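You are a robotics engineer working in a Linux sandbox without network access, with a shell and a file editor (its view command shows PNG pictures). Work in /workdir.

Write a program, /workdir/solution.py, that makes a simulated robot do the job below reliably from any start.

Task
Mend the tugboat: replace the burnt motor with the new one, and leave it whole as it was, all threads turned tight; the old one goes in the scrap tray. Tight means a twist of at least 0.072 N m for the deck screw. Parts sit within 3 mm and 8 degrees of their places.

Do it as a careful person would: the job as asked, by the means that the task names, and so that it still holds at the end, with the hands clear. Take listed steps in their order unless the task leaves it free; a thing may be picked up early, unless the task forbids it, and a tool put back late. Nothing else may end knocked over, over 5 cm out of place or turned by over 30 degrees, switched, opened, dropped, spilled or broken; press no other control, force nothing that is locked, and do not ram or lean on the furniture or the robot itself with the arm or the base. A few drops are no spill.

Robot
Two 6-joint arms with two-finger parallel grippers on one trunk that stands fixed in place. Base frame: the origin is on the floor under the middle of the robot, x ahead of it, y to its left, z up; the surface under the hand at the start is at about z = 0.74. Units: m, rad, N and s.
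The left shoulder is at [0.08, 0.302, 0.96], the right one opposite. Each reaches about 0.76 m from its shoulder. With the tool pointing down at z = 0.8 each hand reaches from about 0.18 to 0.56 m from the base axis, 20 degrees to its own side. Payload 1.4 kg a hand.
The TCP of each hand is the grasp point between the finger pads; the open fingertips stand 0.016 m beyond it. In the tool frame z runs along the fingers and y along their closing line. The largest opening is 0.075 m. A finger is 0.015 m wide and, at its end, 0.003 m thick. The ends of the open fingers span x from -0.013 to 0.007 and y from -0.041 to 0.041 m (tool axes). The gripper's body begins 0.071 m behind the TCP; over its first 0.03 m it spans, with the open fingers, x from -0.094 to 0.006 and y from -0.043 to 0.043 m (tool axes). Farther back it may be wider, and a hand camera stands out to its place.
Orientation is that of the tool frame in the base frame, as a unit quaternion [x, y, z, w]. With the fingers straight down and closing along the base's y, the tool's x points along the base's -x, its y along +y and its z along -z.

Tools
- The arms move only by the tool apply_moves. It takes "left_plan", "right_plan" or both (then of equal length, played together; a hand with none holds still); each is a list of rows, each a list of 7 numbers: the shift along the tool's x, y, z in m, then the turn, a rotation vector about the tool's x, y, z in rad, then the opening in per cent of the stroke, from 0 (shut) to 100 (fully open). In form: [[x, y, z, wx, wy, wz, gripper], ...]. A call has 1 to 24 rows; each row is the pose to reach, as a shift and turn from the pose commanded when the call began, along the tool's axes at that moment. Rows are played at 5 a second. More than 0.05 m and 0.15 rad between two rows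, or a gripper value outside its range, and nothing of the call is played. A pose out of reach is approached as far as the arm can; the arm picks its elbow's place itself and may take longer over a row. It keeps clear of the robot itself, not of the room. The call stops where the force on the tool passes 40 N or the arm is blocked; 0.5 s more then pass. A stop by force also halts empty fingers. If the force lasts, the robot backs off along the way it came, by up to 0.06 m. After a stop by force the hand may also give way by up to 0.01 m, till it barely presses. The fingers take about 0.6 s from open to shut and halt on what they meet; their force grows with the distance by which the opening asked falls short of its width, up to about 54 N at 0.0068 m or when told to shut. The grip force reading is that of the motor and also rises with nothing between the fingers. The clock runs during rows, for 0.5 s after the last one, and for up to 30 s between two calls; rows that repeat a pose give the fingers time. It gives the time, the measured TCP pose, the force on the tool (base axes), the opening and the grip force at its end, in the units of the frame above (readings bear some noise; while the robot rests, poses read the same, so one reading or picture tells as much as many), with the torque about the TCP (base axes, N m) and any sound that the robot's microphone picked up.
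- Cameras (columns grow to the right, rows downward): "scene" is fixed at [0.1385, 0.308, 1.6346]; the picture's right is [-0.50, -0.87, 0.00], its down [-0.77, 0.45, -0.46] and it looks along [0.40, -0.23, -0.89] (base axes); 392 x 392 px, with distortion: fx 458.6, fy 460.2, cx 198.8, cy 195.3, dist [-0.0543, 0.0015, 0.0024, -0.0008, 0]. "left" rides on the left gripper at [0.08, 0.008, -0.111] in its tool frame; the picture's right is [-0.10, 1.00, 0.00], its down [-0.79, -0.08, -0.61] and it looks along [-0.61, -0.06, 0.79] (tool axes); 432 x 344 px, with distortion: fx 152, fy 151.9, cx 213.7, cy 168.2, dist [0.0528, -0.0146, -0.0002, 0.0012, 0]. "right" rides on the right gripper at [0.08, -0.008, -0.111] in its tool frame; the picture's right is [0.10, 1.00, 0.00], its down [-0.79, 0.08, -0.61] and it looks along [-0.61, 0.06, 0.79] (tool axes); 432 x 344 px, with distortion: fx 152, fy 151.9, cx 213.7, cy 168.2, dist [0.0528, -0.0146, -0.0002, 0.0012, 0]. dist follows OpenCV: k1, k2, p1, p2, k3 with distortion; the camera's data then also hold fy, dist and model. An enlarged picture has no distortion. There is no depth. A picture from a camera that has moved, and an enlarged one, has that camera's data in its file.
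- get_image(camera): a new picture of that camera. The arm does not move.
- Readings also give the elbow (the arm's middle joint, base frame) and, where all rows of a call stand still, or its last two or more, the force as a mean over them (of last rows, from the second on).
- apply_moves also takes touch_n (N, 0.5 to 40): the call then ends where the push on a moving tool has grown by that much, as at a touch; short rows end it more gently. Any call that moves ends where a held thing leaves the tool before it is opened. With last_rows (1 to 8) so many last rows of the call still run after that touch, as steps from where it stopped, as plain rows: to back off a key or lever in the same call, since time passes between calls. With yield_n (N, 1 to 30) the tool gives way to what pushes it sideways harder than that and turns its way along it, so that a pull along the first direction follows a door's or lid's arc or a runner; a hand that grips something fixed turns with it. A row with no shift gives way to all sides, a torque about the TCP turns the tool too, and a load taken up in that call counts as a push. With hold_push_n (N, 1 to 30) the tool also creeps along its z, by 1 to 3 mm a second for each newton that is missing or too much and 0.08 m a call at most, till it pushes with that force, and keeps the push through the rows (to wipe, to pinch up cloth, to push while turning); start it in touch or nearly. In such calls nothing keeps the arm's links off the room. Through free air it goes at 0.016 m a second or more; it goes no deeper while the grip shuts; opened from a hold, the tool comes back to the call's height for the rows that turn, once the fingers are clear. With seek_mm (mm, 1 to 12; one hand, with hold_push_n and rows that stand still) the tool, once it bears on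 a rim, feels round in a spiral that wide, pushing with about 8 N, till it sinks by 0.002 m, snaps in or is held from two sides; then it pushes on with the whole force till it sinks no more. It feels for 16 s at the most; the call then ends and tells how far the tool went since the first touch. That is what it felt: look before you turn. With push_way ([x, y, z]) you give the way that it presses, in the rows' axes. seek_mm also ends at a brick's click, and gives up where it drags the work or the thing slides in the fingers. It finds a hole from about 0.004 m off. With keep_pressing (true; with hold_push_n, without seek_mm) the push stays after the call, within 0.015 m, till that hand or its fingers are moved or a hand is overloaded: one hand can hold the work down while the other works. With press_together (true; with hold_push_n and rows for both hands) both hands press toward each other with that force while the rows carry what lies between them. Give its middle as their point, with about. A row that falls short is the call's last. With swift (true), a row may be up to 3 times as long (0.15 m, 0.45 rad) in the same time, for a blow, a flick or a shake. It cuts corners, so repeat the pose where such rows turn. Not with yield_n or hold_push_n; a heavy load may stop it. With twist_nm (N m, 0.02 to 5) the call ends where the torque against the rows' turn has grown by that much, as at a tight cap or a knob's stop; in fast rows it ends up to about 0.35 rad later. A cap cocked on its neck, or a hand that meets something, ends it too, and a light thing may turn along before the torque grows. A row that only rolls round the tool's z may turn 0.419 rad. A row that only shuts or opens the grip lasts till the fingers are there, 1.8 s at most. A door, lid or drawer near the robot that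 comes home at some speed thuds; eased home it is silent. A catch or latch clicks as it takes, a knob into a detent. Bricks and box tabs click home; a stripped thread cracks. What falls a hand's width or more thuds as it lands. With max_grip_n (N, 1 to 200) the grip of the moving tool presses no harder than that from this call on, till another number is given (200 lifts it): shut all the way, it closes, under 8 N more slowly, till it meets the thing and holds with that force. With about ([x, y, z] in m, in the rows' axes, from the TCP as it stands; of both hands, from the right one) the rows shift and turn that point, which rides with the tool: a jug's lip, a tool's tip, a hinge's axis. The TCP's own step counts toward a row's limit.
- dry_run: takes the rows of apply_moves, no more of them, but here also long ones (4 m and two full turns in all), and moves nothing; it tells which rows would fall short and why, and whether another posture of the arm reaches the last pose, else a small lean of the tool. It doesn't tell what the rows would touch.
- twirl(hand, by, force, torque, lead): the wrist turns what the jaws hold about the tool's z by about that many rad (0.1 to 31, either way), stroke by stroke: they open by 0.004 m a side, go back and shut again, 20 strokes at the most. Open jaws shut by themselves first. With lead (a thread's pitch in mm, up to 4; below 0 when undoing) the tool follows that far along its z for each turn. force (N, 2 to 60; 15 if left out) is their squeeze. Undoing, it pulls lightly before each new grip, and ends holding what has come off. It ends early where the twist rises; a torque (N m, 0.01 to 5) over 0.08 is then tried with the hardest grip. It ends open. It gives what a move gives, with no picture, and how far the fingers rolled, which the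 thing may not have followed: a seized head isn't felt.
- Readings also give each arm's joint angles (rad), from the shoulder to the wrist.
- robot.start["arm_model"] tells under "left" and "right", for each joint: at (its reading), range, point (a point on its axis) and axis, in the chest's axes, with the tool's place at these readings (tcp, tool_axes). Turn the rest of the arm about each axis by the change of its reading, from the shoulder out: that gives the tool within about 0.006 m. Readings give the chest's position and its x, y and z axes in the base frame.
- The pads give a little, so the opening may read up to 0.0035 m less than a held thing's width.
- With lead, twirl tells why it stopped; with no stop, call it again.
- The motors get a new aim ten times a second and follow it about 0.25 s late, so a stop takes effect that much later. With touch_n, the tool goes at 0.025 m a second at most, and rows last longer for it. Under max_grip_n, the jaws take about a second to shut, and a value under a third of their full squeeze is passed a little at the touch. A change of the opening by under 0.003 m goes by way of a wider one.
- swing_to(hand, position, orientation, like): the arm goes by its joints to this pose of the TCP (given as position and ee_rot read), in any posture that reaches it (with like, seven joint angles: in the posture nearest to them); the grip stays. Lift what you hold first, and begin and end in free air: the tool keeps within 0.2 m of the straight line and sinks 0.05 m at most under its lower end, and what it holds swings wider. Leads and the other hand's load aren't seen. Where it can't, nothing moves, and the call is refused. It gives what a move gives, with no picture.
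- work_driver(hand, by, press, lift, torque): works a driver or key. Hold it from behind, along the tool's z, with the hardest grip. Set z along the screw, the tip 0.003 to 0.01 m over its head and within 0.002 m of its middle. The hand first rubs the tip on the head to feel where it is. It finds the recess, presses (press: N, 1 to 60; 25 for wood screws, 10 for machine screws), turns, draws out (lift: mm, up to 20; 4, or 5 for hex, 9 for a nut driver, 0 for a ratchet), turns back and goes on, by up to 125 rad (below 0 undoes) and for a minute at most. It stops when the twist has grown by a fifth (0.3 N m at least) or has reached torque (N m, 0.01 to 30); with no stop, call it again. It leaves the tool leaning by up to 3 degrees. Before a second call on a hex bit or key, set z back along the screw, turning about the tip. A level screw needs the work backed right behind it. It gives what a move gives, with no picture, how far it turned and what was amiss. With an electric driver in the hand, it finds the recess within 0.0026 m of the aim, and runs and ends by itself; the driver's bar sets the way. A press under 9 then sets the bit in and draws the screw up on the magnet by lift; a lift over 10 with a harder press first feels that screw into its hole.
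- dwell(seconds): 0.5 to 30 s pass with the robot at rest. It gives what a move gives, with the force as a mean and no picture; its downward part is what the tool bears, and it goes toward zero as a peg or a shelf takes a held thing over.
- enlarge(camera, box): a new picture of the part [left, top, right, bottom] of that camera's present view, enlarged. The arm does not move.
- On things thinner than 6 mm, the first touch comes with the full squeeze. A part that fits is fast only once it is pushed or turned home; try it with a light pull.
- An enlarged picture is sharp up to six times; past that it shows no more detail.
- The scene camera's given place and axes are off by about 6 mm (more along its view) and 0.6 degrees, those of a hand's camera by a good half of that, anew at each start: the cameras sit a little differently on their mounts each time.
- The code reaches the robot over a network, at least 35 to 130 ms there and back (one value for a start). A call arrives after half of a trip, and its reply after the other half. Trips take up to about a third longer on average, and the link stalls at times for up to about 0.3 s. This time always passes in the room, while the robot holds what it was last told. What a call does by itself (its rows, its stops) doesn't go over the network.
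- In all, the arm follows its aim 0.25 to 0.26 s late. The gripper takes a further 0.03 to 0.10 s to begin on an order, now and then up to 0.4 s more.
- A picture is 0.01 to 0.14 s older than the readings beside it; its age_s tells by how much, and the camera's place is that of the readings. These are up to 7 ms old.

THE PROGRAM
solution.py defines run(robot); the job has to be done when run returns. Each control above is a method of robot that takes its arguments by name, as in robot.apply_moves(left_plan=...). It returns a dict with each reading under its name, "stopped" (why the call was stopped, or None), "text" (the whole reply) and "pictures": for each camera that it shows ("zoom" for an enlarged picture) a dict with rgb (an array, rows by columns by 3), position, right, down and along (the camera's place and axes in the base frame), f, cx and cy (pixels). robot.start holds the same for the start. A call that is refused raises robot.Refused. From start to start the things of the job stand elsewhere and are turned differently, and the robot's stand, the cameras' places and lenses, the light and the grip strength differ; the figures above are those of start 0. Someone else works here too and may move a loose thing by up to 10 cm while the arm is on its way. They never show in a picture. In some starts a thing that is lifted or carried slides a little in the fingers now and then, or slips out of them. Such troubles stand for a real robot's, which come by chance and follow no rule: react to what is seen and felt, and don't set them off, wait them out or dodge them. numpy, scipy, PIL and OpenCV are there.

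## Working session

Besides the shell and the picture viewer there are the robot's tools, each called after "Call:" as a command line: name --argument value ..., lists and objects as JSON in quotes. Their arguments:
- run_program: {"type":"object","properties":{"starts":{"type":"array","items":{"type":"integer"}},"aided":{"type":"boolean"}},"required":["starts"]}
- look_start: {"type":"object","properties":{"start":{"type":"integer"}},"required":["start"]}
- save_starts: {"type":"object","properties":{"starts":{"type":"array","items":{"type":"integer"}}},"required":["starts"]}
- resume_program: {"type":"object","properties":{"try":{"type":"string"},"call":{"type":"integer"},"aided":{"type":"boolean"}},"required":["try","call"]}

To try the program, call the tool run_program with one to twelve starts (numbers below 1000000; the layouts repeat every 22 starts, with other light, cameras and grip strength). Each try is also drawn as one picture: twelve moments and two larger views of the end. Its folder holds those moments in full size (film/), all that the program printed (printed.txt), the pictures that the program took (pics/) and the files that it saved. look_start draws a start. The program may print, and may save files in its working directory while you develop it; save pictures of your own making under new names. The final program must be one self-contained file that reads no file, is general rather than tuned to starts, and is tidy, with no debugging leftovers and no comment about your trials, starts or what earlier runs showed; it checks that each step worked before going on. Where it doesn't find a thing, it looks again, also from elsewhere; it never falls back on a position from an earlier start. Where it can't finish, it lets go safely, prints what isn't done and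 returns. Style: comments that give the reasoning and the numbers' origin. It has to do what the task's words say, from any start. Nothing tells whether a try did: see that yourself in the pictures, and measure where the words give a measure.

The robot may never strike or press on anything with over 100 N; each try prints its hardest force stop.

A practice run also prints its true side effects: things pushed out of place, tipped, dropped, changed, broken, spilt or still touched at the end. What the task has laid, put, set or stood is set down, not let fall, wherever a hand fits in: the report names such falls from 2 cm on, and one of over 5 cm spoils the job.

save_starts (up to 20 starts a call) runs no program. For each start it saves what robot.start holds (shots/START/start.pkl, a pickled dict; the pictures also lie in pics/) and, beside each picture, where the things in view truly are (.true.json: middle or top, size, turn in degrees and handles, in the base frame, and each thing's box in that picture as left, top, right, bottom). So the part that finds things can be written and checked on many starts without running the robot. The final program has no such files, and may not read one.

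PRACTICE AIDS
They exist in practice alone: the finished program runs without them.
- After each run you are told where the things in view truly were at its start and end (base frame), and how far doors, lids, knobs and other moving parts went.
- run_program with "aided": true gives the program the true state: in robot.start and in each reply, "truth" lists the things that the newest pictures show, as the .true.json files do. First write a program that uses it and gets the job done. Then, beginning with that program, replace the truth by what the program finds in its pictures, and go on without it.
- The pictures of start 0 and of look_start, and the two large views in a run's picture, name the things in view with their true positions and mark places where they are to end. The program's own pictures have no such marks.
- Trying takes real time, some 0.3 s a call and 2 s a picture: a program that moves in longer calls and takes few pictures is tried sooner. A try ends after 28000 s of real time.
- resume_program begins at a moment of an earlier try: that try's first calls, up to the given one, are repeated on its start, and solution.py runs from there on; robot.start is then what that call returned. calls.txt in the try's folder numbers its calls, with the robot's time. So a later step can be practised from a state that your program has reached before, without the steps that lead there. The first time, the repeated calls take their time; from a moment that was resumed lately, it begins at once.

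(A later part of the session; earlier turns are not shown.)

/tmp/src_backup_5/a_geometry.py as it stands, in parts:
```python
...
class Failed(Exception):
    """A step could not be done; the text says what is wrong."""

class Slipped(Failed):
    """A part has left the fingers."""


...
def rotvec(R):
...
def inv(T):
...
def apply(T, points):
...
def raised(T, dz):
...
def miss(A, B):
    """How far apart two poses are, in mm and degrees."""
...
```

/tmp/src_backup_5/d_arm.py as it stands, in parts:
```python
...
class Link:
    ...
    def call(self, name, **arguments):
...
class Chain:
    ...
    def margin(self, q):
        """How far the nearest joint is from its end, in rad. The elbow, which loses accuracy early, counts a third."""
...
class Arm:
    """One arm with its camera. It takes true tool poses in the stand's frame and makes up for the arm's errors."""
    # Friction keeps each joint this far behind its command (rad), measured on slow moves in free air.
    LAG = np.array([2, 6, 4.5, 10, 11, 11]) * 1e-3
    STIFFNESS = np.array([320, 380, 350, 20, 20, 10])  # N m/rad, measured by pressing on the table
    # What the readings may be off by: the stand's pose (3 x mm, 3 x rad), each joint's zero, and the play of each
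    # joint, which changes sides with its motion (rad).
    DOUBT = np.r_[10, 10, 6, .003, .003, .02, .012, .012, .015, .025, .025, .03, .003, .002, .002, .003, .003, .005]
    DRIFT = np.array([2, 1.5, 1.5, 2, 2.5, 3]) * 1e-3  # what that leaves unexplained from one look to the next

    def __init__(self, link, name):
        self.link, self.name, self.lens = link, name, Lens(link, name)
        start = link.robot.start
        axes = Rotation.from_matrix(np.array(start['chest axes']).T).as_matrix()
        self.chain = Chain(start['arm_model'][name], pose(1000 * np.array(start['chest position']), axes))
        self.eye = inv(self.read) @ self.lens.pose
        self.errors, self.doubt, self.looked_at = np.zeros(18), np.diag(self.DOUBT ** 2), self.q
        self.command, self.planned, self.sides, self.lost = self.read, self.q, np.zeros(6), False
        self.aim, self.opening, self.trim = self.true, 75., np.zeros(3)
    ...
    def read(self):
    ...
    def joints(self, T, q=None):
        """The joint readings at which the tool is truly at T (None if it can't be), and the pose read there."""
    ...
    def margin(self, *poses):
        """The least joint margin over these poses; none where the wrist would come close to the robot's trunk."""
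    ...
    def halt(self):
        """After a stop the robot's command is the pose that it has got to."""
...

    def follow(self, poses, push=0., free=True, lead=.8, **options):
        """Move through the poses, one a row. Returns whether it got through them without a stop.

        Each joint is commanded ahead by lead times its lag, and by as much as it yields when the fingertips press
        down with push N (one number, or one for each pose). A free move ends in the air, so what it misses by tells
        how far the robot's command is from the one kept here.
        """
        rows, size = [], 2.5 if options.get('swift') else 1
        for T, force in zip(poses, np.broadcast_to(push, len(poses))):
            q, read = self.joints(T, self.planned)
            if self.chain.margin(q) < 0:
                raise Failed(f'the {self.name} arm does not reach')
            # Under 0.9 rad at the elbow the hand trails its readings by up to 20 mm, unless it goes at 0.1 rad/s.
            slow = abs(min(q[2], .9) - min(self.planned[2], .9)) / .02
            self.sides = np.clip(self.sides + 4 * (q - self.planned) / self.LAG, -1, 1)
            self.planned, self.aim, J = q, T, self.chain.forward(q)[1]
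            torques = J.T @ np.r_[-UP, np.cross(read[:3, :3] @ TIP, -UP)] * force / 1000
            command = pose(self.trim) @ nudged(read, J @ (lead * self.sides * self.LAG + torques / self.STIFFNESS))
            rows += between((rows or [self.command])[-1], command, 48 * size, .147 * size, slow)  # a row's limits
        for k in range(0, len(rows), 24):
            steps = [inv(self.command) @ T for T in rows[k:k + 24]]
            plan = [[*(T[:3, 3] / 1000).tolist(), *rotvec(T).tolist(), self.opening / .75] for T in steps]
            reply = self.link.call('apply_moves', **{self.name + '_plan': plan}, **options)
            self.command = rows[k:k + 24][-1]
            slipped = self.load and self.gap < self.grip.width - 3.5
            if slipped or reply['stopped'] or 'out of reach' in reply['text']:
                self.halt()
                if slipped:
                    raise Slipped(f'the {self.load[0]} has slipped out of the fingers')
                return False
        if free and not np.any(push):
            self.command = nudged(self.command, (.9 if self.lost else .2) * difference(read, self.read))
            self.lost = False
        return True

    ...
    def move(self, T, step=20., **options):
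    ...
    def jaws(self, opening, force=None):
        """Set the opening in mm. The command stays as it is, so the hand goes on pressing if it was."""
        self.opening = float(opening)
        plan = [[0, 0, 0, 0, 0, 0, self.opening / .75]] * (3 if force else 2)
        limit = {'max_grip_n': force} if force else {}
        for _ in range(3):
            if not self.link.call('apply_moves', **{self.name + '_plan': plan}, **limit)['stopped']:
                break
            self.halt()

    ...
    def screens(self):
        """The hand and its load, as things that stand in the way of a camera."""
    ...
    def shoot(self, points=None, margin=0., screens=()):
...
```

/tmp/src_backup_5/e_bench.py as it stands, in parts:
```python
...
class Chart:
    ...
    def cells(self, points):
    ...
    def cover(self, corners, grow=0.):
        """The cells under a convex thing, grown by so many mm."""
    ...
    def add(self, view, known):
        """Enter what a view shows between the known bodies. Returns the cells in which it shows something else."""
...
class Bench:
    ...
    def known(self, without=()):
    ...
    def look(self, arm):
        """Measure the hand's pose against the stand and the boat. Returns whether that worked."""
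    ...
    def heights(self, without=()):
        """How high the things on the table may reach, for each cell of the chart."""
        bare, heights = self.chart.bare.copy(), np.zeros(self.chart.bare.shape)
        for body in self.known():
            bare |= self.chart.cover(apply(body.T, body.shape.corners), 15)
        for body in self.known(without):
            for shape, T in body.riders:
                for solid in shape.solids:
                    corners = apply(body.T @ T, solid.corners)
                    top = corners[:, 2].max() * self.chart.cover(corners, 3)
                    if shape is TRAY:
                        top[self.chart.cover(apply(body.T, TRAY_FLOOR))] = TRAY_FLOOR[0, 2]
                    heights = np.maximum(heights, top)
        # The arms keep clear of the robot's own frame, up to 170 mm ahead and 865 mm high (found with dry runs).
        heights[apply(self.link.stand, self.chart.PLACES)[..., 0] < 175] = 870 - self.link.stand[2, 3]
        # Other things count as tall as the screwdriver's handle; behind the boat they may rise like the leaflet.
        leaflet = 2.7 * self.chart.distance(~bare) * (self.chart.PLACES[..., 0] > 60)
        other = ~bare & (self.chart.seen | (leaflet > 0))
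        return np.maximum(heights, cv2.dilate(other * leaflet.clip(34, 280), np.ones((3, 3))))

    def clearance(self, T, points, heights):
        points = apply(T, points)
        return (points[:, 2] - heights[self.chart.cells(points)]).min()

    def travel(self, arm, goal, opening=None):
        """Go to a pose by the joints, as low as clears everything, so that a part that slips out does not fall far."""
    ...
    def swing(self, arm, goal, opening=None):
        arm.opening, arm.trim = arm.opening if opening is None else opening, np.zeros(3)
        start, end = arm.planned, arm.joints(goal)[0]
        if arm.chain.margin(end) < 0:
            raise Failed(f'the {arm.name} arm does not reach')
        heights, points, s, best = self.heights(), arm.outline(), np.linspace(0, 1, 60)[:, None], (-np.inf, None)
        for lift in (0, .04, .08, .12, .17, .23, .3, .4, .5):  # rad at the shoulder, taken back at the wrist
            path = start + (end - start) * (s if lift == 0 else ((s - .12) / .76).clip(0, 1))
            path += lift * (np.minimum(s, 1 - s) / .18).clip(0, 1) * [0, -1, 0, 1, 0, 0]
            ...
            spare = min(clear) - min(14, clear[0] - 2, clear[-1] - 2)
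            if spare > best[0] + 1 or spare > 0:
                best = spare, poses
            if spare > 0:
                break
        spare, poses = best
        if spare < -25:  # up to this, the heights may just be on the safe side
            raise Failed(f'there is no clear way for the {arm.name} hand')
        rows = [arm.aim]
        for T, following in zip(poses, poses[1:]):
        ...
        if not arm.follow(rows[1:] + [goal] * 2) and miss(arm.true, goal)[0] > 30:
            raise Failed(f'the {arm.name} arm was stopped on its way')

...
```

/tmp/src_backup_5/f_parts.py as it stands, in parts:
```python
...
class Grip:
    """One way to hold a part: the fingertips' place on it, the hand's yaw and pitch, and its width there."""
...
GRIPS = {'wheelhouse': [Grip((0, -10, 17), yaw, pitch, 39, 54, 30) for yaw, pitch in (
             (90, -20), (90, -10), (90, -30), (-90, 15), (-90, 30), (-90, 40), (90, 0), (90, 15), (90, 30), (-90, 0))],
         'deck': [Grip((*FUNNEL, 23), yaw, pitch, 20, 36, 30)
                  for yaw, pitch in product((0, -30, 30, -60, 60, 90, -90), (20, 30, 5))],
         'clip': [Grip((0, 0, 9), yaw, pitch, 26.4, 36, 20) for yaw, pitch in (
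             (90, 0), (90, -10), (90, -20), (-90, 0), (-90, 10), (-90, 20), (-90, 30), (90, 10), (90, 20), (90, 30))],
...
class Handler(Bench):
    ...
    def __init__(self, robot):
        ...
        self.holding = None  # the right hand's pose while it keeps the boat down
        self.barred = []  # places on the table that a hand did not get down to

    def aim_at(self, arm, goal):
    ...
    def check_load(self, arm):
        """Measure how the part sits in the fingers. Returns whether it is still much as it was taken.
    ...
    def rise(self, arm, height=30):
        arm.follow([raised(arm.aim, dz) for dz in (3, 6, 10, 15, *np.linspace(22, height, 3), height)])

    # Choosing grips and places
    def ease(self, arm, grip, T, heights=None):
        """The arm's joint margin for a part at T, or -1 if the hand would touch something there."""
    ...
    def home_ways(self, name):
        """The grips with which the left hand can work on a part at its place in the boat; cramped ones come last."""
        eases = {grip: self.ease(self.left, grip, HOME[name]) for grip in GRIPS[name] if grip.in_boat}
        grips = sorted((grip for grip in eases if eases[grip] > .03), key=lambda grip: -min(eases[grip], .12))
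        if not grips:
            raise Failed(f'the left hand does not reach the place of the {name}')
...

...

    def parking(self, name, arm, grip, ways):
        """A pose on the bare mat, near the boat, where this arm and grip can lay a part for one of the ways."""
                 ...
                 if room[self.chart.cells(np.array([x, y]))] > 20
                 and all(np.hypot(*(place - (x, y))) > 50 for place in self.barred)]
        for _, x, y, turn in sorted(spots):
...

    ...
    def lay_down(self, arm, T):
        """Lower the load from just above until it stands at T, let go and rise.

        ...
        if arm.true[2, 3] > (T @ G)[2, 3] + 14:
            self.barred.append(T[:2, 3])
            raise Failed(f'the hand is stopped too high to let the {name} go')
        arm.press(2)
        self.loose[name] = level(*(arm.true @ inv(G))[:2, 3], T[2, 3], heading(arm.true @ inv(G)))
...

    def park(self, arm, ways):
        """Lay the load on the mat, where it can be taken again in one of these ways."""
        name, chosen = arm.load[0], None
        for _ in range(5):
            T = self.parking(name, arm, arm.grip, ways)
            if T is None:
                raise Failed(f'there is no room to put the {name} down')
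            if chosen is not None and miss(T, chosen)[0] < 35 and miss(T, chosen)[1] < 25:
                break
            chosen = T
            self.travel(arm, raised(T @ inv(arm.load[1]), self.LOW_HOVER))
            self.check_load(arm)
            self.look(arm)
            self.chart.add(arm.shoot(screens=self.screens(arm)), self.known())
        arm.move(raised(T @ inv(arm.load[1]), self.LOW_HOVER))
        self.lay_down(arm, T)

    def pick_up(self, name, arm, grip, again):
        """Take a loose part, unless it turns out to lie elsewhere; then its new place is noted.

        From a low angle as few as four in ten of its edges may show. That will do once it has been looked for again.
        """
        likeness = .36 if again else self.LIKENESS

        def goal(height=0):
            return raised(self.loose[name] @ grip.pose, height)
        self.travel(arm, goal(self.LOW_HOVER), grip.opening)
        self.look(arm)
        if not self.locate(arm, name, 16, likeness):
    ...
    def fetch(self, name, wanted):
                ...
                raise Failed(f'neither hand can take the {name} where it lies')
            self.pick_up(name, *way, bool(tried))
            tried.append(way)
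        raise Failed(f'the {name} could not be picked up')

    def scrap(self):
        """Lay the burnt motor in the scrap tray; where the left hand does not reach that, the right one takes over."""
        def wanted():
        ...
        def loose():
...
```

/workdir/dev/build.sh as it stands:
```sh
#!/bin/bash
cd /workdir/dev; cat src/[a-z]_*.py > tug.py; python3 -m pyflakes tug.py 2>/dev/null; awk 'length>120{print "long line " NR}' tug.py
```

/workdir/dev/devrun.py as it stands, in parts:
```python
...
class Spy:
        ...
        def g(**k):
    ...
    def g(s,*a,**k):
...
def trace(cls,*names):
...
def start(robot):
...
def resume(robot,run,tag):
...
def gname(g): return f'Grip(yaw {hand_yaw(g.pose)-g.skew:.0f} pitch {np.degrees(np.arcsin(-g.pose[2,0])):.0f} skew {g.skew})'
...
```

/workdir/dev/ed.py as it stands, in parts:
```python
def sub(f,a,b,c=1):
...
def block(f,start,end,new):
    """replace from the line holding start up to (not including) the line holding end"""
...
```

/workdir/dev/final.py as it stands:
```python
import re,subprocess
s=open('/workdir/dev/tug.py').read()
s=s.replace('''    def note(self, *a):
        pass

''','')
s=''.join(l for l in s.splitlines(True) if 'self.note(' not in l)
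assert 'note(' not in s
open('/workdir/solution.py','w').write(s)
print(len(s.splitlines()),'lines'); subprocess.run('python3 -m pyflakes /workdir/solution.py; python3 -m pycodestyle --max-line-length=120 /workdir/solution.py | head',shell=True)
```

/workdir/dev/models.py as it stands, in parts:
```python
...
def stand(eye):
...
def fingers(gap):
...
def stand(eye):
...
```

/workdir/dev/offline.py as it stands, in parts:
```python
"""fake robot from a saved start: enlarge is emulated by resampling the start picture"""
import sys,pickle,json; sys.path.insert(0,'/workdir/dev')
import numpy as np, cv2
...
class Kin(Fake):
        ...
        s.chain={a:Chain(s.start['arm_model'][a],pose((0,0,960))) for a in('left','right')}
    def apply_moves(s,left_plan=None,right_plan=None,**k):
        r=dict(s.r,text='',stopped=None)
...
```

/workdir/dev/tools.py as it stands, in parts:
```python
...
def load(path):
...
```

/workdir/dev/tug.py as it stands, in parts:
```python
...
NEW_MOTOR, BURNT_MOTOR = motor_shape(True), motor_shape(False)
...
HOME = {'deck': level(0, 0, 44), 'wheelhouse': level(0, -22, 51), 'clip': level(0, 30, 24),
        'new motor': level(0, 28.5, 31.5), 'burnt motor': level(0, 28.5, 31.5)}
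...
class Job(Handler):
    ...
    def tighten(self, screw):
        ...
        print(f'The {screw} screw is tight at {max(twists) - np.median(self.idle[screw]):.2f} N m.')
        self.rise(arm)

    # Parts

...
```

```bash
cd /workdir/dev; cp -r src /tmp/src_backup_6; cat > /tmp/e1.py <<'E'
import sys; sys.path.insert(0,'/workdir/dev')
from ed import *
sub('a_geometry.py','''class Slipped(Failed):
    """A part has left the fingers."""
''','''class Blocked(Failed):
    """An arm does not get to a pose; another one may do."""
''')
sub('d_arm.py',"raise Slipped(","raise Failed(")
sub('d_arm.py','''            if self.chain.margin(q) < 0:
                raise Failed(f'the {self.name} arm does not reach')
''','''            if self.chain.margin(q) < self.OVERREACH:
                raise Blocked(f'the {self.name} arm does not reach')
''')
sub('d_arm.py','''  # what that leaves unexplained from one look to the next
''','''  # what that leaves unexplained from one look to the next
    OVERREACH = -.06  # the joint margin down to which a move that was planned within reach is still carried out
''')
sub('d_arm.py','''            steps = [inv(self.command) @ T for T in rows[k:k + 24]]
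            plan = [[*(T[:3, 3] / 1000).tolist(), *rotvec(T).tolist(), self.opening / .75] for T in steps]
            reply = self.link.call('apply_moves', **{self.name + '_plan': plan}, **options)
''','''            reply = self.link.call('apply_moves', **self.plan(rows[k:k + 24]), **options)
''')
sub('d_arm.py','''    def follow(self, poses,''','''    def plan(self, rows):
        """These commanded poses as the argument of a call."""
        steps = [inv(self.command) @ T for T in rows]
        return {self.name + '_plan': [[*(T[:3, 3] / 1000).tolist(), *rotvec(T).tolist(), self.opening / .75]
                                      for T in steps]}

    def meets(self, poses):
        """Whether the arm would run into the robot itself on the way through these poses."""
        return 'would meet' in self.link.call('dry_run', **self.plan([self.joints(T)[1] for T in poses]))['text']

    def follow(self, poses,''')
sub('d_arm.py','''        plan = [[0, 0, 0, 0, 0, 0, self.opening / .75]] * (3 if force else 2)
        limit = {'max_grip_n': force} if force else {}
        for _ in range(3):
            if not self.link.call('apply_moves', **{self.name + '_plan': plan}, **limit)['stopped']:
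''','''        plan = [[0, 0, 0, 0, 0, 0, self.opening / .75]] * (3 if force else 2)
        limit = {'max_grip_n': force} if force else {}
        for _ in range(3):
            if not self.link.call('apply_moves', **{self.name + '_plan': plan}, **limit)['stopped']:
''')
sub('e_bench.py','''        # The arms keep clear of the robot's own frame, up to 170 mm ahead and 865 mm high (found with dry runs).
        heights[apply(self.link.stand, self.chart.PLACES)[..., 0] < 175] = 870 - self.link.stand[2, 3]
''','')
sub('e_bench.py','''        points = apply(T, points)
        return (points[:, 2] - heights[self.chart.cells(points)]).min()
''','''        """By how many mm these points of a tool at T clear the things on the table and the robot's own frame.

        That reaches 170 mm ahead and 865 mm high (found with dry runs).
        """
        points = apply(T, points)
        frame = (apply(self.link.stand, points)[:, ::2] - (178, 873)).max(1)
        return min((points[:, 2] - heights[self.chart.cells(points)]).min(), frame.min())
''')
sub('e_bench.py','''            raise Failed(f'the {arm.name} arm does not reach')''','''            raise Blocked(f'the {arm.name} arm does not reach')''')
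sub('e_bench.py','''            if spare > best[0] + 1 or spare > 0:
                best = spare, poses
            if spare > 0:
                break
''','''            if spare > 0 and not arm.meets(poses[3::4]):
                best = spare, poses
                break
            if min(spare, 0) > best[0] + 1:
                best = min(spare, 0), poses
''')
sub('e_bench.py',"raise Failed(f'there is no clear way","raise Blocked(f'there is no clear way")
sub('e_bench.py',"raise Failed(f'the {arm.name} arm was stopped","raise Blocked(f'the {arm.name} arm was stopped")
sub('f_parts.py','''        arm.follow([raised(arm.aim, dz) for dz in (3, 6, 10, 15, *np.linspace(22, height, 3), height)])
''','''        """Go straight up by this much, or as far as the arm reaches."""
        poses = [raised(arm.aim, dz) for dz in (3, 6, 10, 15, *np.linspace(22, height, 3), height)]
        poses = [T for T in poses if arm.chain.margin(arm.joints(T, arm.planned)[0]) > arm.OVERREACH + .01]
        if poses:
            arm.follow(poses)
''')
sub('f_parts.py','''        """The grips with which the left hand can work on a part at its place in the boat; cramped ones come last."""
        eases = {grip: self.ease(self.left, grip, HOME[name]) for grip in GRIPS[name] if grip.in_boat}
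        grips = sorted((grip for grip in eases if eases[grip] > .03), key=lambda grip: -min(eases[grip], .12))
''','''        """The grips with which the left hand can work on a part at its place in the boat, the least cramped first."""
        eases = {grip: min(self.ease(self.left, grip, HOME[name]), .12) for grip in GRIPS[name] if grip.in_boat}
        least = max(.03, .7 * max(eases.values()))
        grips = sorted((grip for grip in eases if eases[grip] > least), key=lambda grip: -eases[grip])
''')
sub('f_parts.py','''            self.barred.append(T[:2, 3])
            raise Failed(f'the hand is stopped too high to let the {name} go')
''','''            self.rise(arm)
            raise Blocked(f'the hand is stopped too high to let the {name} go')
''')
block('f_parts.py','    def park(self, arm, ways):','    def pick_up(','''    def park(self, arm, ways):
        """Lay the load on the mat, where it can be taken again in one of these ways.

        The place is chosen afresh after a look from above it; those that the hand does not get to are left out.
        """
        name, chosen, barred = arm.load[0], None, []
        for _ in range(16):
            T = self.parking(name, arm, arm.grip, ways, barred)
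            if T is None:
                break
            hover = raised(T @ inv(arm.load[1]), self.LOW_HOVER)
            try:
                if chosen is not None and miss(T, chosen)[0] < 35 and miss(T, chosen)[1] < 25:
                    if arm.meets([hover, raised(hover, -self.LOW_HOVER - 8)]):
                        raise Blocked('the robot is in the way')
                    arm.move(hover)
                    return self.lay_down(arm, T)
                chosen = T
                self.travel(arm, hover)
                self.check_load(arm)
                self.look(arm)
                self.chart.add(arm.shoot(screens=self.screens(arm)), self.known())
            except Blocked:
                barred.append(T[:2, 3])
                chosen = None
        raise Failed(f'there is no place to put the {name} down')

''')
sub('f_parts.py',"def parking(self, name, arm, grip, ways):","def parking(self, name, arm, grip, ways, barred=()):")
sub('f_parts.py',"for place in self.barred)]","for place in barred)]")
sub('f_parts.py','''        self.barred = []  # places on the table that a hand did not get down to
''','')
sub('f_parts.py','''            self.pick_up(name, *way, bool(tried))
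            tried.append(way)
''','''            try:
                self.pick_up(name, *way, bool(tried))
            except Blocked:
                tried.append(way)
            tried.append(way)
''')
E
python3 /tmp/e1.py && ./build.sh; grep -n Slipped tug.py; python3 - <<'E'
s=open('/workdir/dev/offline.py').read()
if 'def dry_run' not in s:
    s=s.replace("    def apply_moves(s,left_plan","    def dry_run(s,**k): return {'text':''}\n    def apply_moves(s,left_plan")
    open('/workdir/dev/offline.py','w').write(s)
E
time python3 plan_test.py 2>&1 | cut -c1-330
```

```text
The new motor sits 0.0 mm and 0.0 degrees from its place.
The clip has snapped home.
The deck sits 0.0 mm and 0.0 degrees from its place.
The wheelhouse has snapped home.
The new motor sits 0.0 mm and 0.0 degrees from its place.
The clip has snapped home.
The deck sits 0.0 mm and 0.0 degrees from its place.
The wheelhouse has snapped home.
The new motor sits 0.0 mm and 0.0 degrees from its place.
The clip has snapped home.
The deck sits 0.0 mm and 0.0 degrees from its place.
The wheelhouse has snapped home.
The new motor sits 0.0 mm and 0.0 degrees from its place.
The clip has snapped home.
The deck sits 0.0 mm and 0.0 degrees from its place.
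The wheelhouse has snapped home.
The new motor sits 0.0 mm and 0.0 degrees from its place.
The clip has snapped home.
The deck sits 0.0 mm and 0.0 degrees from its place.
The wheelhouse has snapped home.
The new motor sits 0.0 mm and 0.0 degrees from its place.
The clip has snapped home.
The deck sits 0.0 mm and 0.0 degrees from its place.
The wheelhouse has snapped home.
The new motor sits 0.0 mm and 0.0 degrees from its place.
The clip has snapped home.
The deck sits 0.0 mm and 0.0 degrees from its place.
The wheelhouse has snapped home.
The new motor sits 0.0 mm and 0.0 degrees from its place.
The clip has snapped home.
The deck sits 0.0 mm and 0.0 degrees from its place.
The wheelhouse has snapped home.
The new motor sits 0.0 mm and 0.0 degrees from its place.
The clip has snapped home.
The deck sits 0.0 mm and 0.0 degrees from its place.
The wheelhouse has snapped home.
The new motor sits 0.0 mm and 0.0 degrees from its place.
The clip has snapped home.
The deck sits 0.0 mm and 0.0 degrees from its place.
The wheelhouse has snapped home.
The new motor sits 0.0 mm and 0.0 degrees from its place.
The clip has snapped home.
The deck sits 0.0 mm and 0.0 degrees from its place.
The wheelhouse has snapped home.
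0: l:wheel(-94,36,0) [-87, 62, 20] [-95, 55, 20] l:deck(-78,196,0) l:clip(-174,36,0) l:burnt(65,-204,-128) l^new m[90,20,0] l^clip[90,-0,0] l^deck[-0,20,0] l^wheel[90,-20,0] rows 1663 6s
1: l:wheel(-94,36,0) [-87, 62, 20] [-92, 57, 20] l:deck(-190,36,0) l:clip(-78,116,0) l:burnt(-14,148,0) l^burnt[90,10,0] l:burnt(49,-209,-123) l^new m[90,30,-15] l:new m(-14,148,0) l^new m[90,-0,0] l^clip[90,-0,0] l^deck[-0,20,0] l^wheel[90,-20,0] rows 1981 10s
2: l:wheel(-94,36,0) [-90, 60, 20] [-95, 35, 20] l:deck(-190,84,0) l:clip(-78,116,0) l:burnt(-14,148,0) l^burnt[-90,30,0] l:burnt(66,-210,50) l^new m[90,-0,0] l^clip[90,-0,0] l^deck[-0,20,0] l^wheel[90,-20,0] rows 1893 9s
3: l:wheel(-94,36,0) [-95, 55, 20] [-112, 37, 20] l:deck(98,52,0) l:clip(-78,116,0) l:burnt(-14,148,0) l^burnt[-90,20,0] l:burnt(-8,-246,37) r^new m[-0,30,0] r:new m(-94,-60,0) l^new m[-90,10,0] l^clip[90,-20,0] l^deck[-0,30,0] l^wheel[-90,30,0] rows 2074 10s
4: l:wheel(-94,4,0) [-90, 60, 20] [-100, 50, 20] l:deck(-78,196,0) l:clip(18,164,0) l:burnt(-190,36,0) l^burnt[-90,10,0] l:burnt(11,-228,49) l^new m[90,-0,0] l^clip[90,-0,0] l^deck[-0,20,0] l^wheel[90,-20,0] rows 1875 8s
5: l:wheel(-94,36,0) [-87, 62, 20] [-92, 57, 20] l:deck(-190,36,0) l:clip(-78,116,0) l:burnt(0,-208,-126) l^new m[180,30,0] l:new m(-94,-60,60) l^new m[-90,10,0] l^clip[90,-0,0] l^deck[-0,20,0] l^wheel[90,-20,0] rows 1877 7s
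6: l:wheel(-94,36,0) [-75, 65, 20] [-75, 40, 20] l:deck(-190,36,0) l:clip(-78,116,0) l:burnt(-14,148,0) l^burnt[90,20,0] l:burnt(-10,-248,-127) l^new m[90,-0,0] l^clip[90,-20,0] l^deck[-0,20,0] l^wheel[90,-30,0] rows 1932 9s
7: l:wheel(-94,84,0) [-97, 52, 20] [-90, 20, 28] l:deck(-190,84,0) l:clip(-46,164,0) l:burnt(18,148,0) l^burnt[-90,30,0] l:burnt(38,-211,46) l^new m[-90,20,0] l^clip[90,-10,0] l^deck[-0,20,0] l^wheel[-90,40,0] rows 1870 9s
8: l:wheel(-94,36,0) [-87, 62, 20] [-92, 57, 20] l:deck(-78,196,0) l:clip(-94,-60,-20) l:burnt(18,148,0) l^burnt[90,20,0] l:burnt(86,-285,-130) l^new m[90,20,0] l^clip[90,-0,0] l^deck[-0,20,0] l^wheel[90,-20,0] rows 1808 9s
9: l:wheel(-94,36,0) [-87, 62, 20] [-95, 55, 20] l:deck(98,36,0) l:clip(-78,116,0) l:burnt(-14,148,0) l^burnt[90,20,0] l:burnt(158,-249,-126) l^new m[-90,30,0] l^clip[90,-0,0] l^deck[-0,20,0] l^wheel[90,-20,0] rows 1863 9s
10: l:wheel(-94,36,0) [-90, 60, 20] [-95, 35, 20] l:deck(-190,36,0) l:clip(-78,116,0) l:burnt(-78,180,-30) l^burnt[90,-0,0] l:burnt(-78,180,-30) r^burnt[90,50,0] r:burnt(100,-227,-75) r^new m[-90,53,-46] r:new m(-94,180,120) l^new m[-90,10,0] l^clip[90,-0,0] l^deck[-0,20,0] l^wheel[90,-20,0] rows 2272 18s
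11: l:wheel(-94,36,0) [-87, 62, 20] [-92, 57, 20] l:deck(-190,36,0) l:clip(-78,116,0) l:burnt(-14,148,0) l^burnt[90,20,0] l:burnt(108,-200,-120) l^new m[-90,30,0] l^clip[90,-0,0] l^deck[-0,20,0] l^wheel[90,-20,0] rows 1849 9s
12: l:wheel(-94,36,0) [-87, 62, 20] [-92, 57, 20] l:deck(-190,36,0) l:clip(-78,116,0) l:burnt(-94,-60,-30) r^burnt[90,30,0] r:burnt(151,-263,-71) r^new m[-90,46,0] r:new m(-94,-44,90) l^new m[-90,10,0] l^clip[90,-0,0] l^deck[-0,20,0] l^wheel[90,-20,0] rows 2065 12s
13: l:wheel(-94,36,0) [-95, 55, 20] [-112, 37, 20] l:deck(98,52,0) l:clip(-78,116,0) l:burnt(-94,-60,0) r^burnt[90,-0,0] r:burnt(63,-318,-44) l^new m[180,40,0] l:new m(-78,-44,90) l^new m[-90,10,0] l^clip[90,-20,0] l^deck[-0,30,0] l^wheel[-90,30,0] rows 2066 11s
14: l:wheel(-94,36,0) [-90, 60, 20] [-95, 55, 20] l:deck(-78,196,0) l:clip(-94,-60,-20) l:burnt(18,148,0) l^burnt[90,20,0] l:burnt(74,-266,-133) l^new m[-90,30,0] l^clip[90,-0,0] l^deck[-0,20,0] l^wheel[90,-20,0] rows 1836 8s
15: l:wheel(-94,36,0) [-87, 62, 20] [-92, 57, 20] l:deck(98,36,0) l:clip(-78,116,0) l:burnt(-14,148,0) l^burnt[90,10,0] l:burnt(116,-175,-120) l^new m[90,20,0] l^clip[90,-0,0] l^deck[-0,20,0] l^wheel[90,-20,0] rows 1821 8s
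16: l:wheel(-94,36,0) [-87, 62, 20] [-92, 57, 20] l:deck(98,36,0) l:clip(-78,116,0) l:burnt(-14,148,0) l^burnt[90,30,0] l:burnt(160,-260,-124) l^new m[90,20,0] l^clip[90,-0,0] l^deck[-0,20,0] l^wheel[90,-20,0] rows 1796 9s
17: l:wheel(-94,36,0) [-90, 60, 20] [-100, 50, 20] l:deck(-190,36,0) l:clip(-78,116,0) l:burnt(-14,148,0) l^burnt[90,30,0] l:burnt(54,-282,-132) l^new m[90,40,0] l:new m(-62,180,0) l^new m[90,-0,0] l^clip[90,-0,0] l^deck[-0,20,0] l^wheel[90,-20,0] rows 1973 9s
18: l:wheel(-94,36,0) [-87, 62, 20] [-92, 57, 20] l:deck(-190,36,0) l:clip(-78,116,0) l:burnt(-14,148,0) l^burnt[-90,20,0] l:burnt(82,-249,55) l^new m[-90,53,-28] l:new m(-94,-60,30) l^new m[-90,10,0] l^clip[90,-0,0] l^deck[-0,20,0] l^wheel[90,-20,0] rows 2033 9s
19: l:wheel(-94,36,0) [-87, 62, 20] [-92, 57, 20] l:deck(98,36,0) l:clip(-78,116,0) l:burnt(-14,148,0) l^burnt[90,30,0] l:burnt(126,-295,-128) l^new m[-90,40,46] l:new m(-14,148,0) l^new m[90,-0,0] l^clip[90,-0,0] l^deck[-0,20,0] l^wheel[90,-20,0] rows 1996 9s
20: l:wheel(-94,36,0) [-92, 57, 20] [-97, 52, 20] l:deck(-78,196,0) l:clip(-94,-60,-20) l:burnt(18,148,0) l^burnt[90,20,0] l:burnt(17,-262,-139) l^new m[180,53,0] l:new m(-158,-28,60) l^new m[-90,10,0] l^clip[90,-0,0] l^deck[-0,20,0] l^wheel[90,-30,0] rows 2029 10s
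21: l:wheel(-94,116,0) [-87, 62, 20] [-92, 57, 20] l:deck(-174,-12,0) l:clip(-14,164,0) l:burnt(-94,-76,-30) l^burnt[90,20,0] l:burnt(81,-209,-122) l^new m[90,-0,0] l^clip[90,-0,0] l^deck[-0,20,0] l^wheel[90,-20,0] rows 1783 8s
real	1m45.428s
user	3m23.385s
sys	0m1.809s
```

```bash
cd /workdir/dev; cp tug.py /tmp/tug_new.py; cat /tmp/src_backup_6/[a-z]_*.py > tug.py; python3 plan_test.py 1 8 3 12 2>&1 | grep '^[0-9]' | cut -c1-330; ./build.sh; grep -h 'lay_down' ../runs/053_start*/log.txt | cut -c1-90 | awk '{print $3,$4,$5,$10}' | tr '\n' ';' | cut -c1-2500
```

```text
1: l:wheel(-94,36,0) [-87, 62, 20] [-92, 57, 20] l:deck(-190,36,0) l:clip(-78,116,0) l:burnt(-14,148,0) l^burnt[90,10,0] l:burnt(49,-209,-123) l^new m[90,30,-15] l:new m(-14,148,0) l^new m[90,-0,0] l^clip[90,-0,0] l^deck[-0,20,0] l^wheel[90,-20,0] rows 1982 8s
8: l:wheel(-94,36,0) [-87, 62, 20] [-92, 57, 20] l:deck(-190,36,0) l:clip(-78,116,0) l:burnt(-14,148,0) l^burnt[90,20,0] l:burnt(86,-285,-130) l^new m[90,20,0] l^clip[90,-0,0] l^deck[-0,20,0] l^wheel[90,-20,0] rows 1810 7s
3: l:wheel(-94,36,0) [-95, 55, 20] [-112, 37, 20] l:deck(98,52,0) l:clip(-78,116,0) l:burnt(-14,148,0) l^burnt[-90,20,0] l:burnt(-8,-246,37) r^new m[-0,30,0] r:new m(-94,-60,0) l^new m[-90,10,0] l^clip[90,-20,0] l^deck[-0,30,0] l^wheel[-90,30,0] rows 2074 8s
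12: l:wheel(-94,36,0) [-87, 62, 20] [-92, 57, 20] l:deck(-190,36,0) l:clip(-78,116,0) l:burnt(-94,-60,-30) r^burnt[90,30,0] r:burnt(151,-263,-71) r^new m[-90,46,0] r:new m(-94,-44,90) l^new m[-90,10,0] l^clip[90,-0,0] l^deck[-0,20,0] l^wheel[90,-20,0] rows 2065 9s
left (-94.0 36.0 0.0);left (-78.0 196.0 0.0);left (-94.0 -60.0 0.0);left (-174.0 36.0 0.0);right (150.9 -269.6 -71.3);right (-174.0 4.0 -150.0);left (-94.0 36.0 0.0);left (98.0 52.0 0.0);left (-78.0 116.0 0.0);left (-158.0 116.0 0.0);right (59.5 -322.1 -90.5);left (-78.0 -44.0 90.0);left (-94.0 36.0 0.0);left (-78.0 196.0 0.0);left (-94.0 -60.0 -20.0);left (-174.0 52.0 0.0);left (75.8 -268.0 45.3);left (82.0 36.0 0.0);left (-94.0 36.0 0.0);left (98.0 36.0 0.0);left (-78.0 116.0 0.0);left (-14.0 148.0 0.0);left (125.3 -184.5 -118.9);left (-94.0 36.0 0.0);left (98.0 52.0 0.0);left (-78.0 116.0 0.0);left (-14.0 148.0 0.0);left (162.8 -262.5 -122.0);left (-94.0 36.0 0.0);left (-78.0 196.0 0.0);left (-94.0 -60.0 -20.0);left (-174.0 36.0 0.0);left (68.9 -295.8 47.7);left (18.0 164.0 0.0);left (-94.0 36.0 0.0);left (-78.0 196.0 0.0);left (-94.0 -44.0 0.0);left (-174.0 36.0 0.0);left (93.8 -257.3 53.8);left (-94.0 36.0 0.0);left (98.0 36.0 0.0);left (-78.0 116.0 0.0);left (-14.0 148.0 0.0);left (125.9 -298.9 -126.7);left (-94.0 36.0 0.0);left (-78.0 196.0 0.0);left (-94.0 -60.0 -20.0);left (18.0 148.0 0.0);left (16.5 -263.9 -137.3);left (-158.0 -44.0 60.0);left (-94.0 116.0 0.0);left (-174.0 -12.0 0.0);left (-14.0 164.0 0.0);left (-94.0 -76.0 -30.0);left (81.7 -211.5 -120.6);left (-94.0 20.0 -90.0);left (-94.0 36.0 0.0);left (-94.0 36.0 0.0);left (-78.0 196.0 0.0);left (-174.0 36.0 0.0);left (65.5 -206.9 -125.0);left (-94.0 36.0 0.0);left (-78.0 196.0 0.0);left (-174.0 36.0 0.0);left (18.0 148.0 0.0);left (60.4 -221.5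 -121.3);left (18.0 148.0 0.0);
```

```bash
cd /workdir/dev; cat > /workdir/solution.py <<'E'
import sys; sys.path.insert(0,'/workdir/dev')
import devrun as D
from dbg import *
def run(robot):
    if robot.start['clock']<645 and robot.start['right_position'][1]>.15:
        J=D.resume(robot,'059_start56',6); J.link.reading=robot.start
        a=J.right; g=[g for g in GRIPS['new motor'] if D.gname(g)=='Grip(yaw -90 pitch 46 skew 0)'][0]
        J.left.halt(); J.left.opening=32; a.halt(); a.opening=0; a.load=('new motor',inv(g.pose)); a.grip=g; a.taken=inv(g.pose); J.out={a}
        J.chart.bare |= J.chart.cover(apply(J.loose.pop('new motor'), NEW_MOTOR.corners), 15)
        D.trace(Job,'swing')
        D.steps(7,7)
    else:
        J=D.resume(robot,'059_start47',6); D.steps(7,7)
E
grep SNAP ../runs/059_start47/log.txt | head -8
```

```text
SNAP 0 at call 20 pics 14 clock 13.9
SNAP 1 at call 55 pics 23 clock 71.8
SNAP 2 at call 134 pics 32 clock 243.0
SNAP 3 at call 218 pics 41 clock 447.9
SNAP 4 at call 245 pics 51 clock 483.9
SNAP 5 at call 279 pics 60 clock 535.0
SNAP 6 at call 325 pics 74 clock 598.3
SNAP err356 at call 356 pics 83 clock 647.6
```

Call:
resume_program --try "058_start56" --call 363 --aided true

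```text
start 56: the program ran to its end; ended at 701 s after 47 calls; force stops 0; side effects: none; picture: runs/062_start56/film.png
truly, at the start (base frame, m): tugboat hull middle [0.515, 0.176, 0.775], turned -90.0 degrees; new motor middle [0.625, 0.027, 0.748], turned -153.0 degrees; boat deck middle [0.515, 0.176, 0.805], turned -90.0 degrees; wheelhouse middle [0.515, 0.154, 0.808], turned -90.0 degrees; scrap tray top [0.666, -0.087, 0.744], turned -141.0 degrees; cross screwdriver middle [0.417, -0.063, 0.755], turned -117.0 degrees; screw tray middle [0.625, 0.38, 0.746], turned -90.0 degrees
truly, at the end (base frame, m): tugboat hull middle [0.515, 0.175, 0.775], turned -90.0 degrees; new motor middle [0.516, 0.209, 0.772], turned 90.0 degrees; boat deck middle [0.437, 0.372, 0.761], turned -91.0 degrees; blue cell middle [0.531, 0.157, 0.769], turned -90.0 degrees; motor clip middle [0.42, 0.13, 0.749], turned -89.0 degrees; deck screw middle [0.447, 0.442, 0.746], turned 50.0 degrees; wheelhouse middle [0.419, 0.212, 0.756], turned -91.0 degrees; burnt motor middle [0.675, -0.085, 0.752], turned 18.0 degrees; scrap tray top [0.666, -0.087, 0.744], turned -141.0 degrees; screw tray middle [0.625, 0.38, 0.746], turned -90.0 degrees; cross screwdriver middle [0.417, -0.063, 0.755], turned -117.0 degrees; tugboat leaflet middle [0.813, 0.274, 0.873], turned -95.0 degrees; scrap tray middle [0.666, -0.087, 0.752], turned -141.0 degrees
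```

```bash
cd /workdir/runs/062_start56; grep -v '^      v' log.txt | grep -v 'move\|jaws\|  T@\|press' | cut -c1-240 | head -50
```

```text
===== 7 put the new motor in
#330 fetch new motor
#330 .park right
#330 ..travel right (-154.7 -84.7 53.1 | 34.9 130.2 -14.8)
#330 ...swing right (-154.7 -84.7 53.1 | 34.9 130.2 -14.8) None
#332 ..check_load right
   #333 NOTE load new motor 0.76 (-0.4 0.3 -0.6 | -0.5 -0.4 -0.4) left tip [-242.9  258.5  225.8] off (0.0 0.0 0.0 | 0.0 0.0 -0.1) F [ 0.5 -0.2  0.1] M [0.02, 0.01, 0.06] gap 32.0 ff 0.0
   load (-0.1 14.5 9.0 | 101.1 100.0 -42.5)
#337 ..lay_down right (-142.0 -92.0 7.5 | 0.0 0.0 60.0)
   #340 NOTE laid new motor left tip [-242.9  258.4  225.8] off (-0.0 -0.1 0.0 | 0.0 0.0 -0.1) F [ 0.6 -0.1  0. ] M [0.05, -0.01, 0.07] gap 32.0 ff 0.0
#343 .pick_up new motor left Grip(yaw -90 pitch 10 skew 0) False
#343 ..travel left (-145.4 -89.4 55.5 | 44.5 164.4 -3.9) 32
#343 ...rest right
#343 ....swing right (-263.7 -470.6 240.0 | 1.2 180.0 0.0)
#345 ...swing left (-145.4 -89.4 55.5 | 44.5 164.4 -3.9) 32
   LOC new motor True (-146.3 -88.5 7.0 | 0.0 0.0 59.4) T@348 [-149.  -88.    8.] yaw 59.0 tilt 0 unsure 1.7 elbow 1.77
   LOC new motor True (-146.4 -89.2 7.2 | 0.0 0.0 59.3) T@351 [-149.  -88.    8.] yaw 59.0 tilt 0 unsure 1.7 elbow 1.79
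#356 ..check_load left
   #357 NOTE load new motor 0.83 (1.8 -0.2 -0.8 | 0.7 8.5 0.8) left tip [-144.3  -90.    35.6] off (1.6 -0.4 -0.3 | -0.2 0.0 0.4) F [ 0.1 -2.7 -3.1] M [-0.08, -0.02, 0.05] gap 19.1 ff 21.2
   load (0.0 5.8 10.8 | 115.7 118.4 -18.5)
#357 put_on new motor True
#357 .travel left (0.6 33.6 87.4 | 115.7 118.5 -18.6)
#357 ..swing left (0.6 33.6 87.4 | 115.7 118.5 -18.6) None
#360 .check_load left
   #361 NOTE load new motor 0.76 (0.0 0.1 -1.5 | -0.3 0.4 -0.0) left tip [ 2.2 26.4 73.4] off (1.5 -0.2 0.6 | 0.0 0.1 -0.1) F [ 3.8 -0.7  1.1] M [0.1, 0.09, 0.06] gap 19.1 ff 21.1
   load (0.0 5.8 10.5 | 121.7 122.4 -11.5)
   #367 NOTE down new motor left tip [-0.3 29.1 27.6] off (0.7 -0.6 0.7 | 0.3 -0.3 -0.5) F [-2.   2.3  3.1] M [-0.06, 0.08, -0.13] gap 19.1 ff 21.6
#372 .check_load left
   #373 NOTE load new motor 0.92 (-0.1 0.0 -1.3 | -0.1 0.1 -0.1) left tip [ 0.4 29.1 27.1] off (1.0 -1.0 0.0 | 0.3 -0.2 -0.6) F [-10.3   1.1   1.5] M [0.02, -0.07, 0.03] gap 19.1 ff 21.2
   load (0.0 5.9 10.7 | 121.8 122.3 -11.0)
#375 inspect new motor
   #377 NOTE seat new motor (0.8 -0.5 -0.6 | 0.4 0.0 0.4) left tip [-0.1 29.2 67.6] off (0.9 -0.3 0.6 | 0.3 -0.3 -0.5) F [ 1.2  0.7 -4.2] M [-0.08, -0.03, -0.08] gap 32.0 ff 0.0
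The new motor sits 1.1 mm and 0.6 degrees from its place.
SNAP 7 at call 377 pics 14 clock 700.0
```

```bash
cd /workdir/dev; ./build.sh; python3 final.py; cp /workdir/solution.py final_v2.py; cp -r src /tmp/src_backup_7
```

```text
1788 lines
python3.13: No module named pyflakes
python3.13: No module named pycodestyle
```

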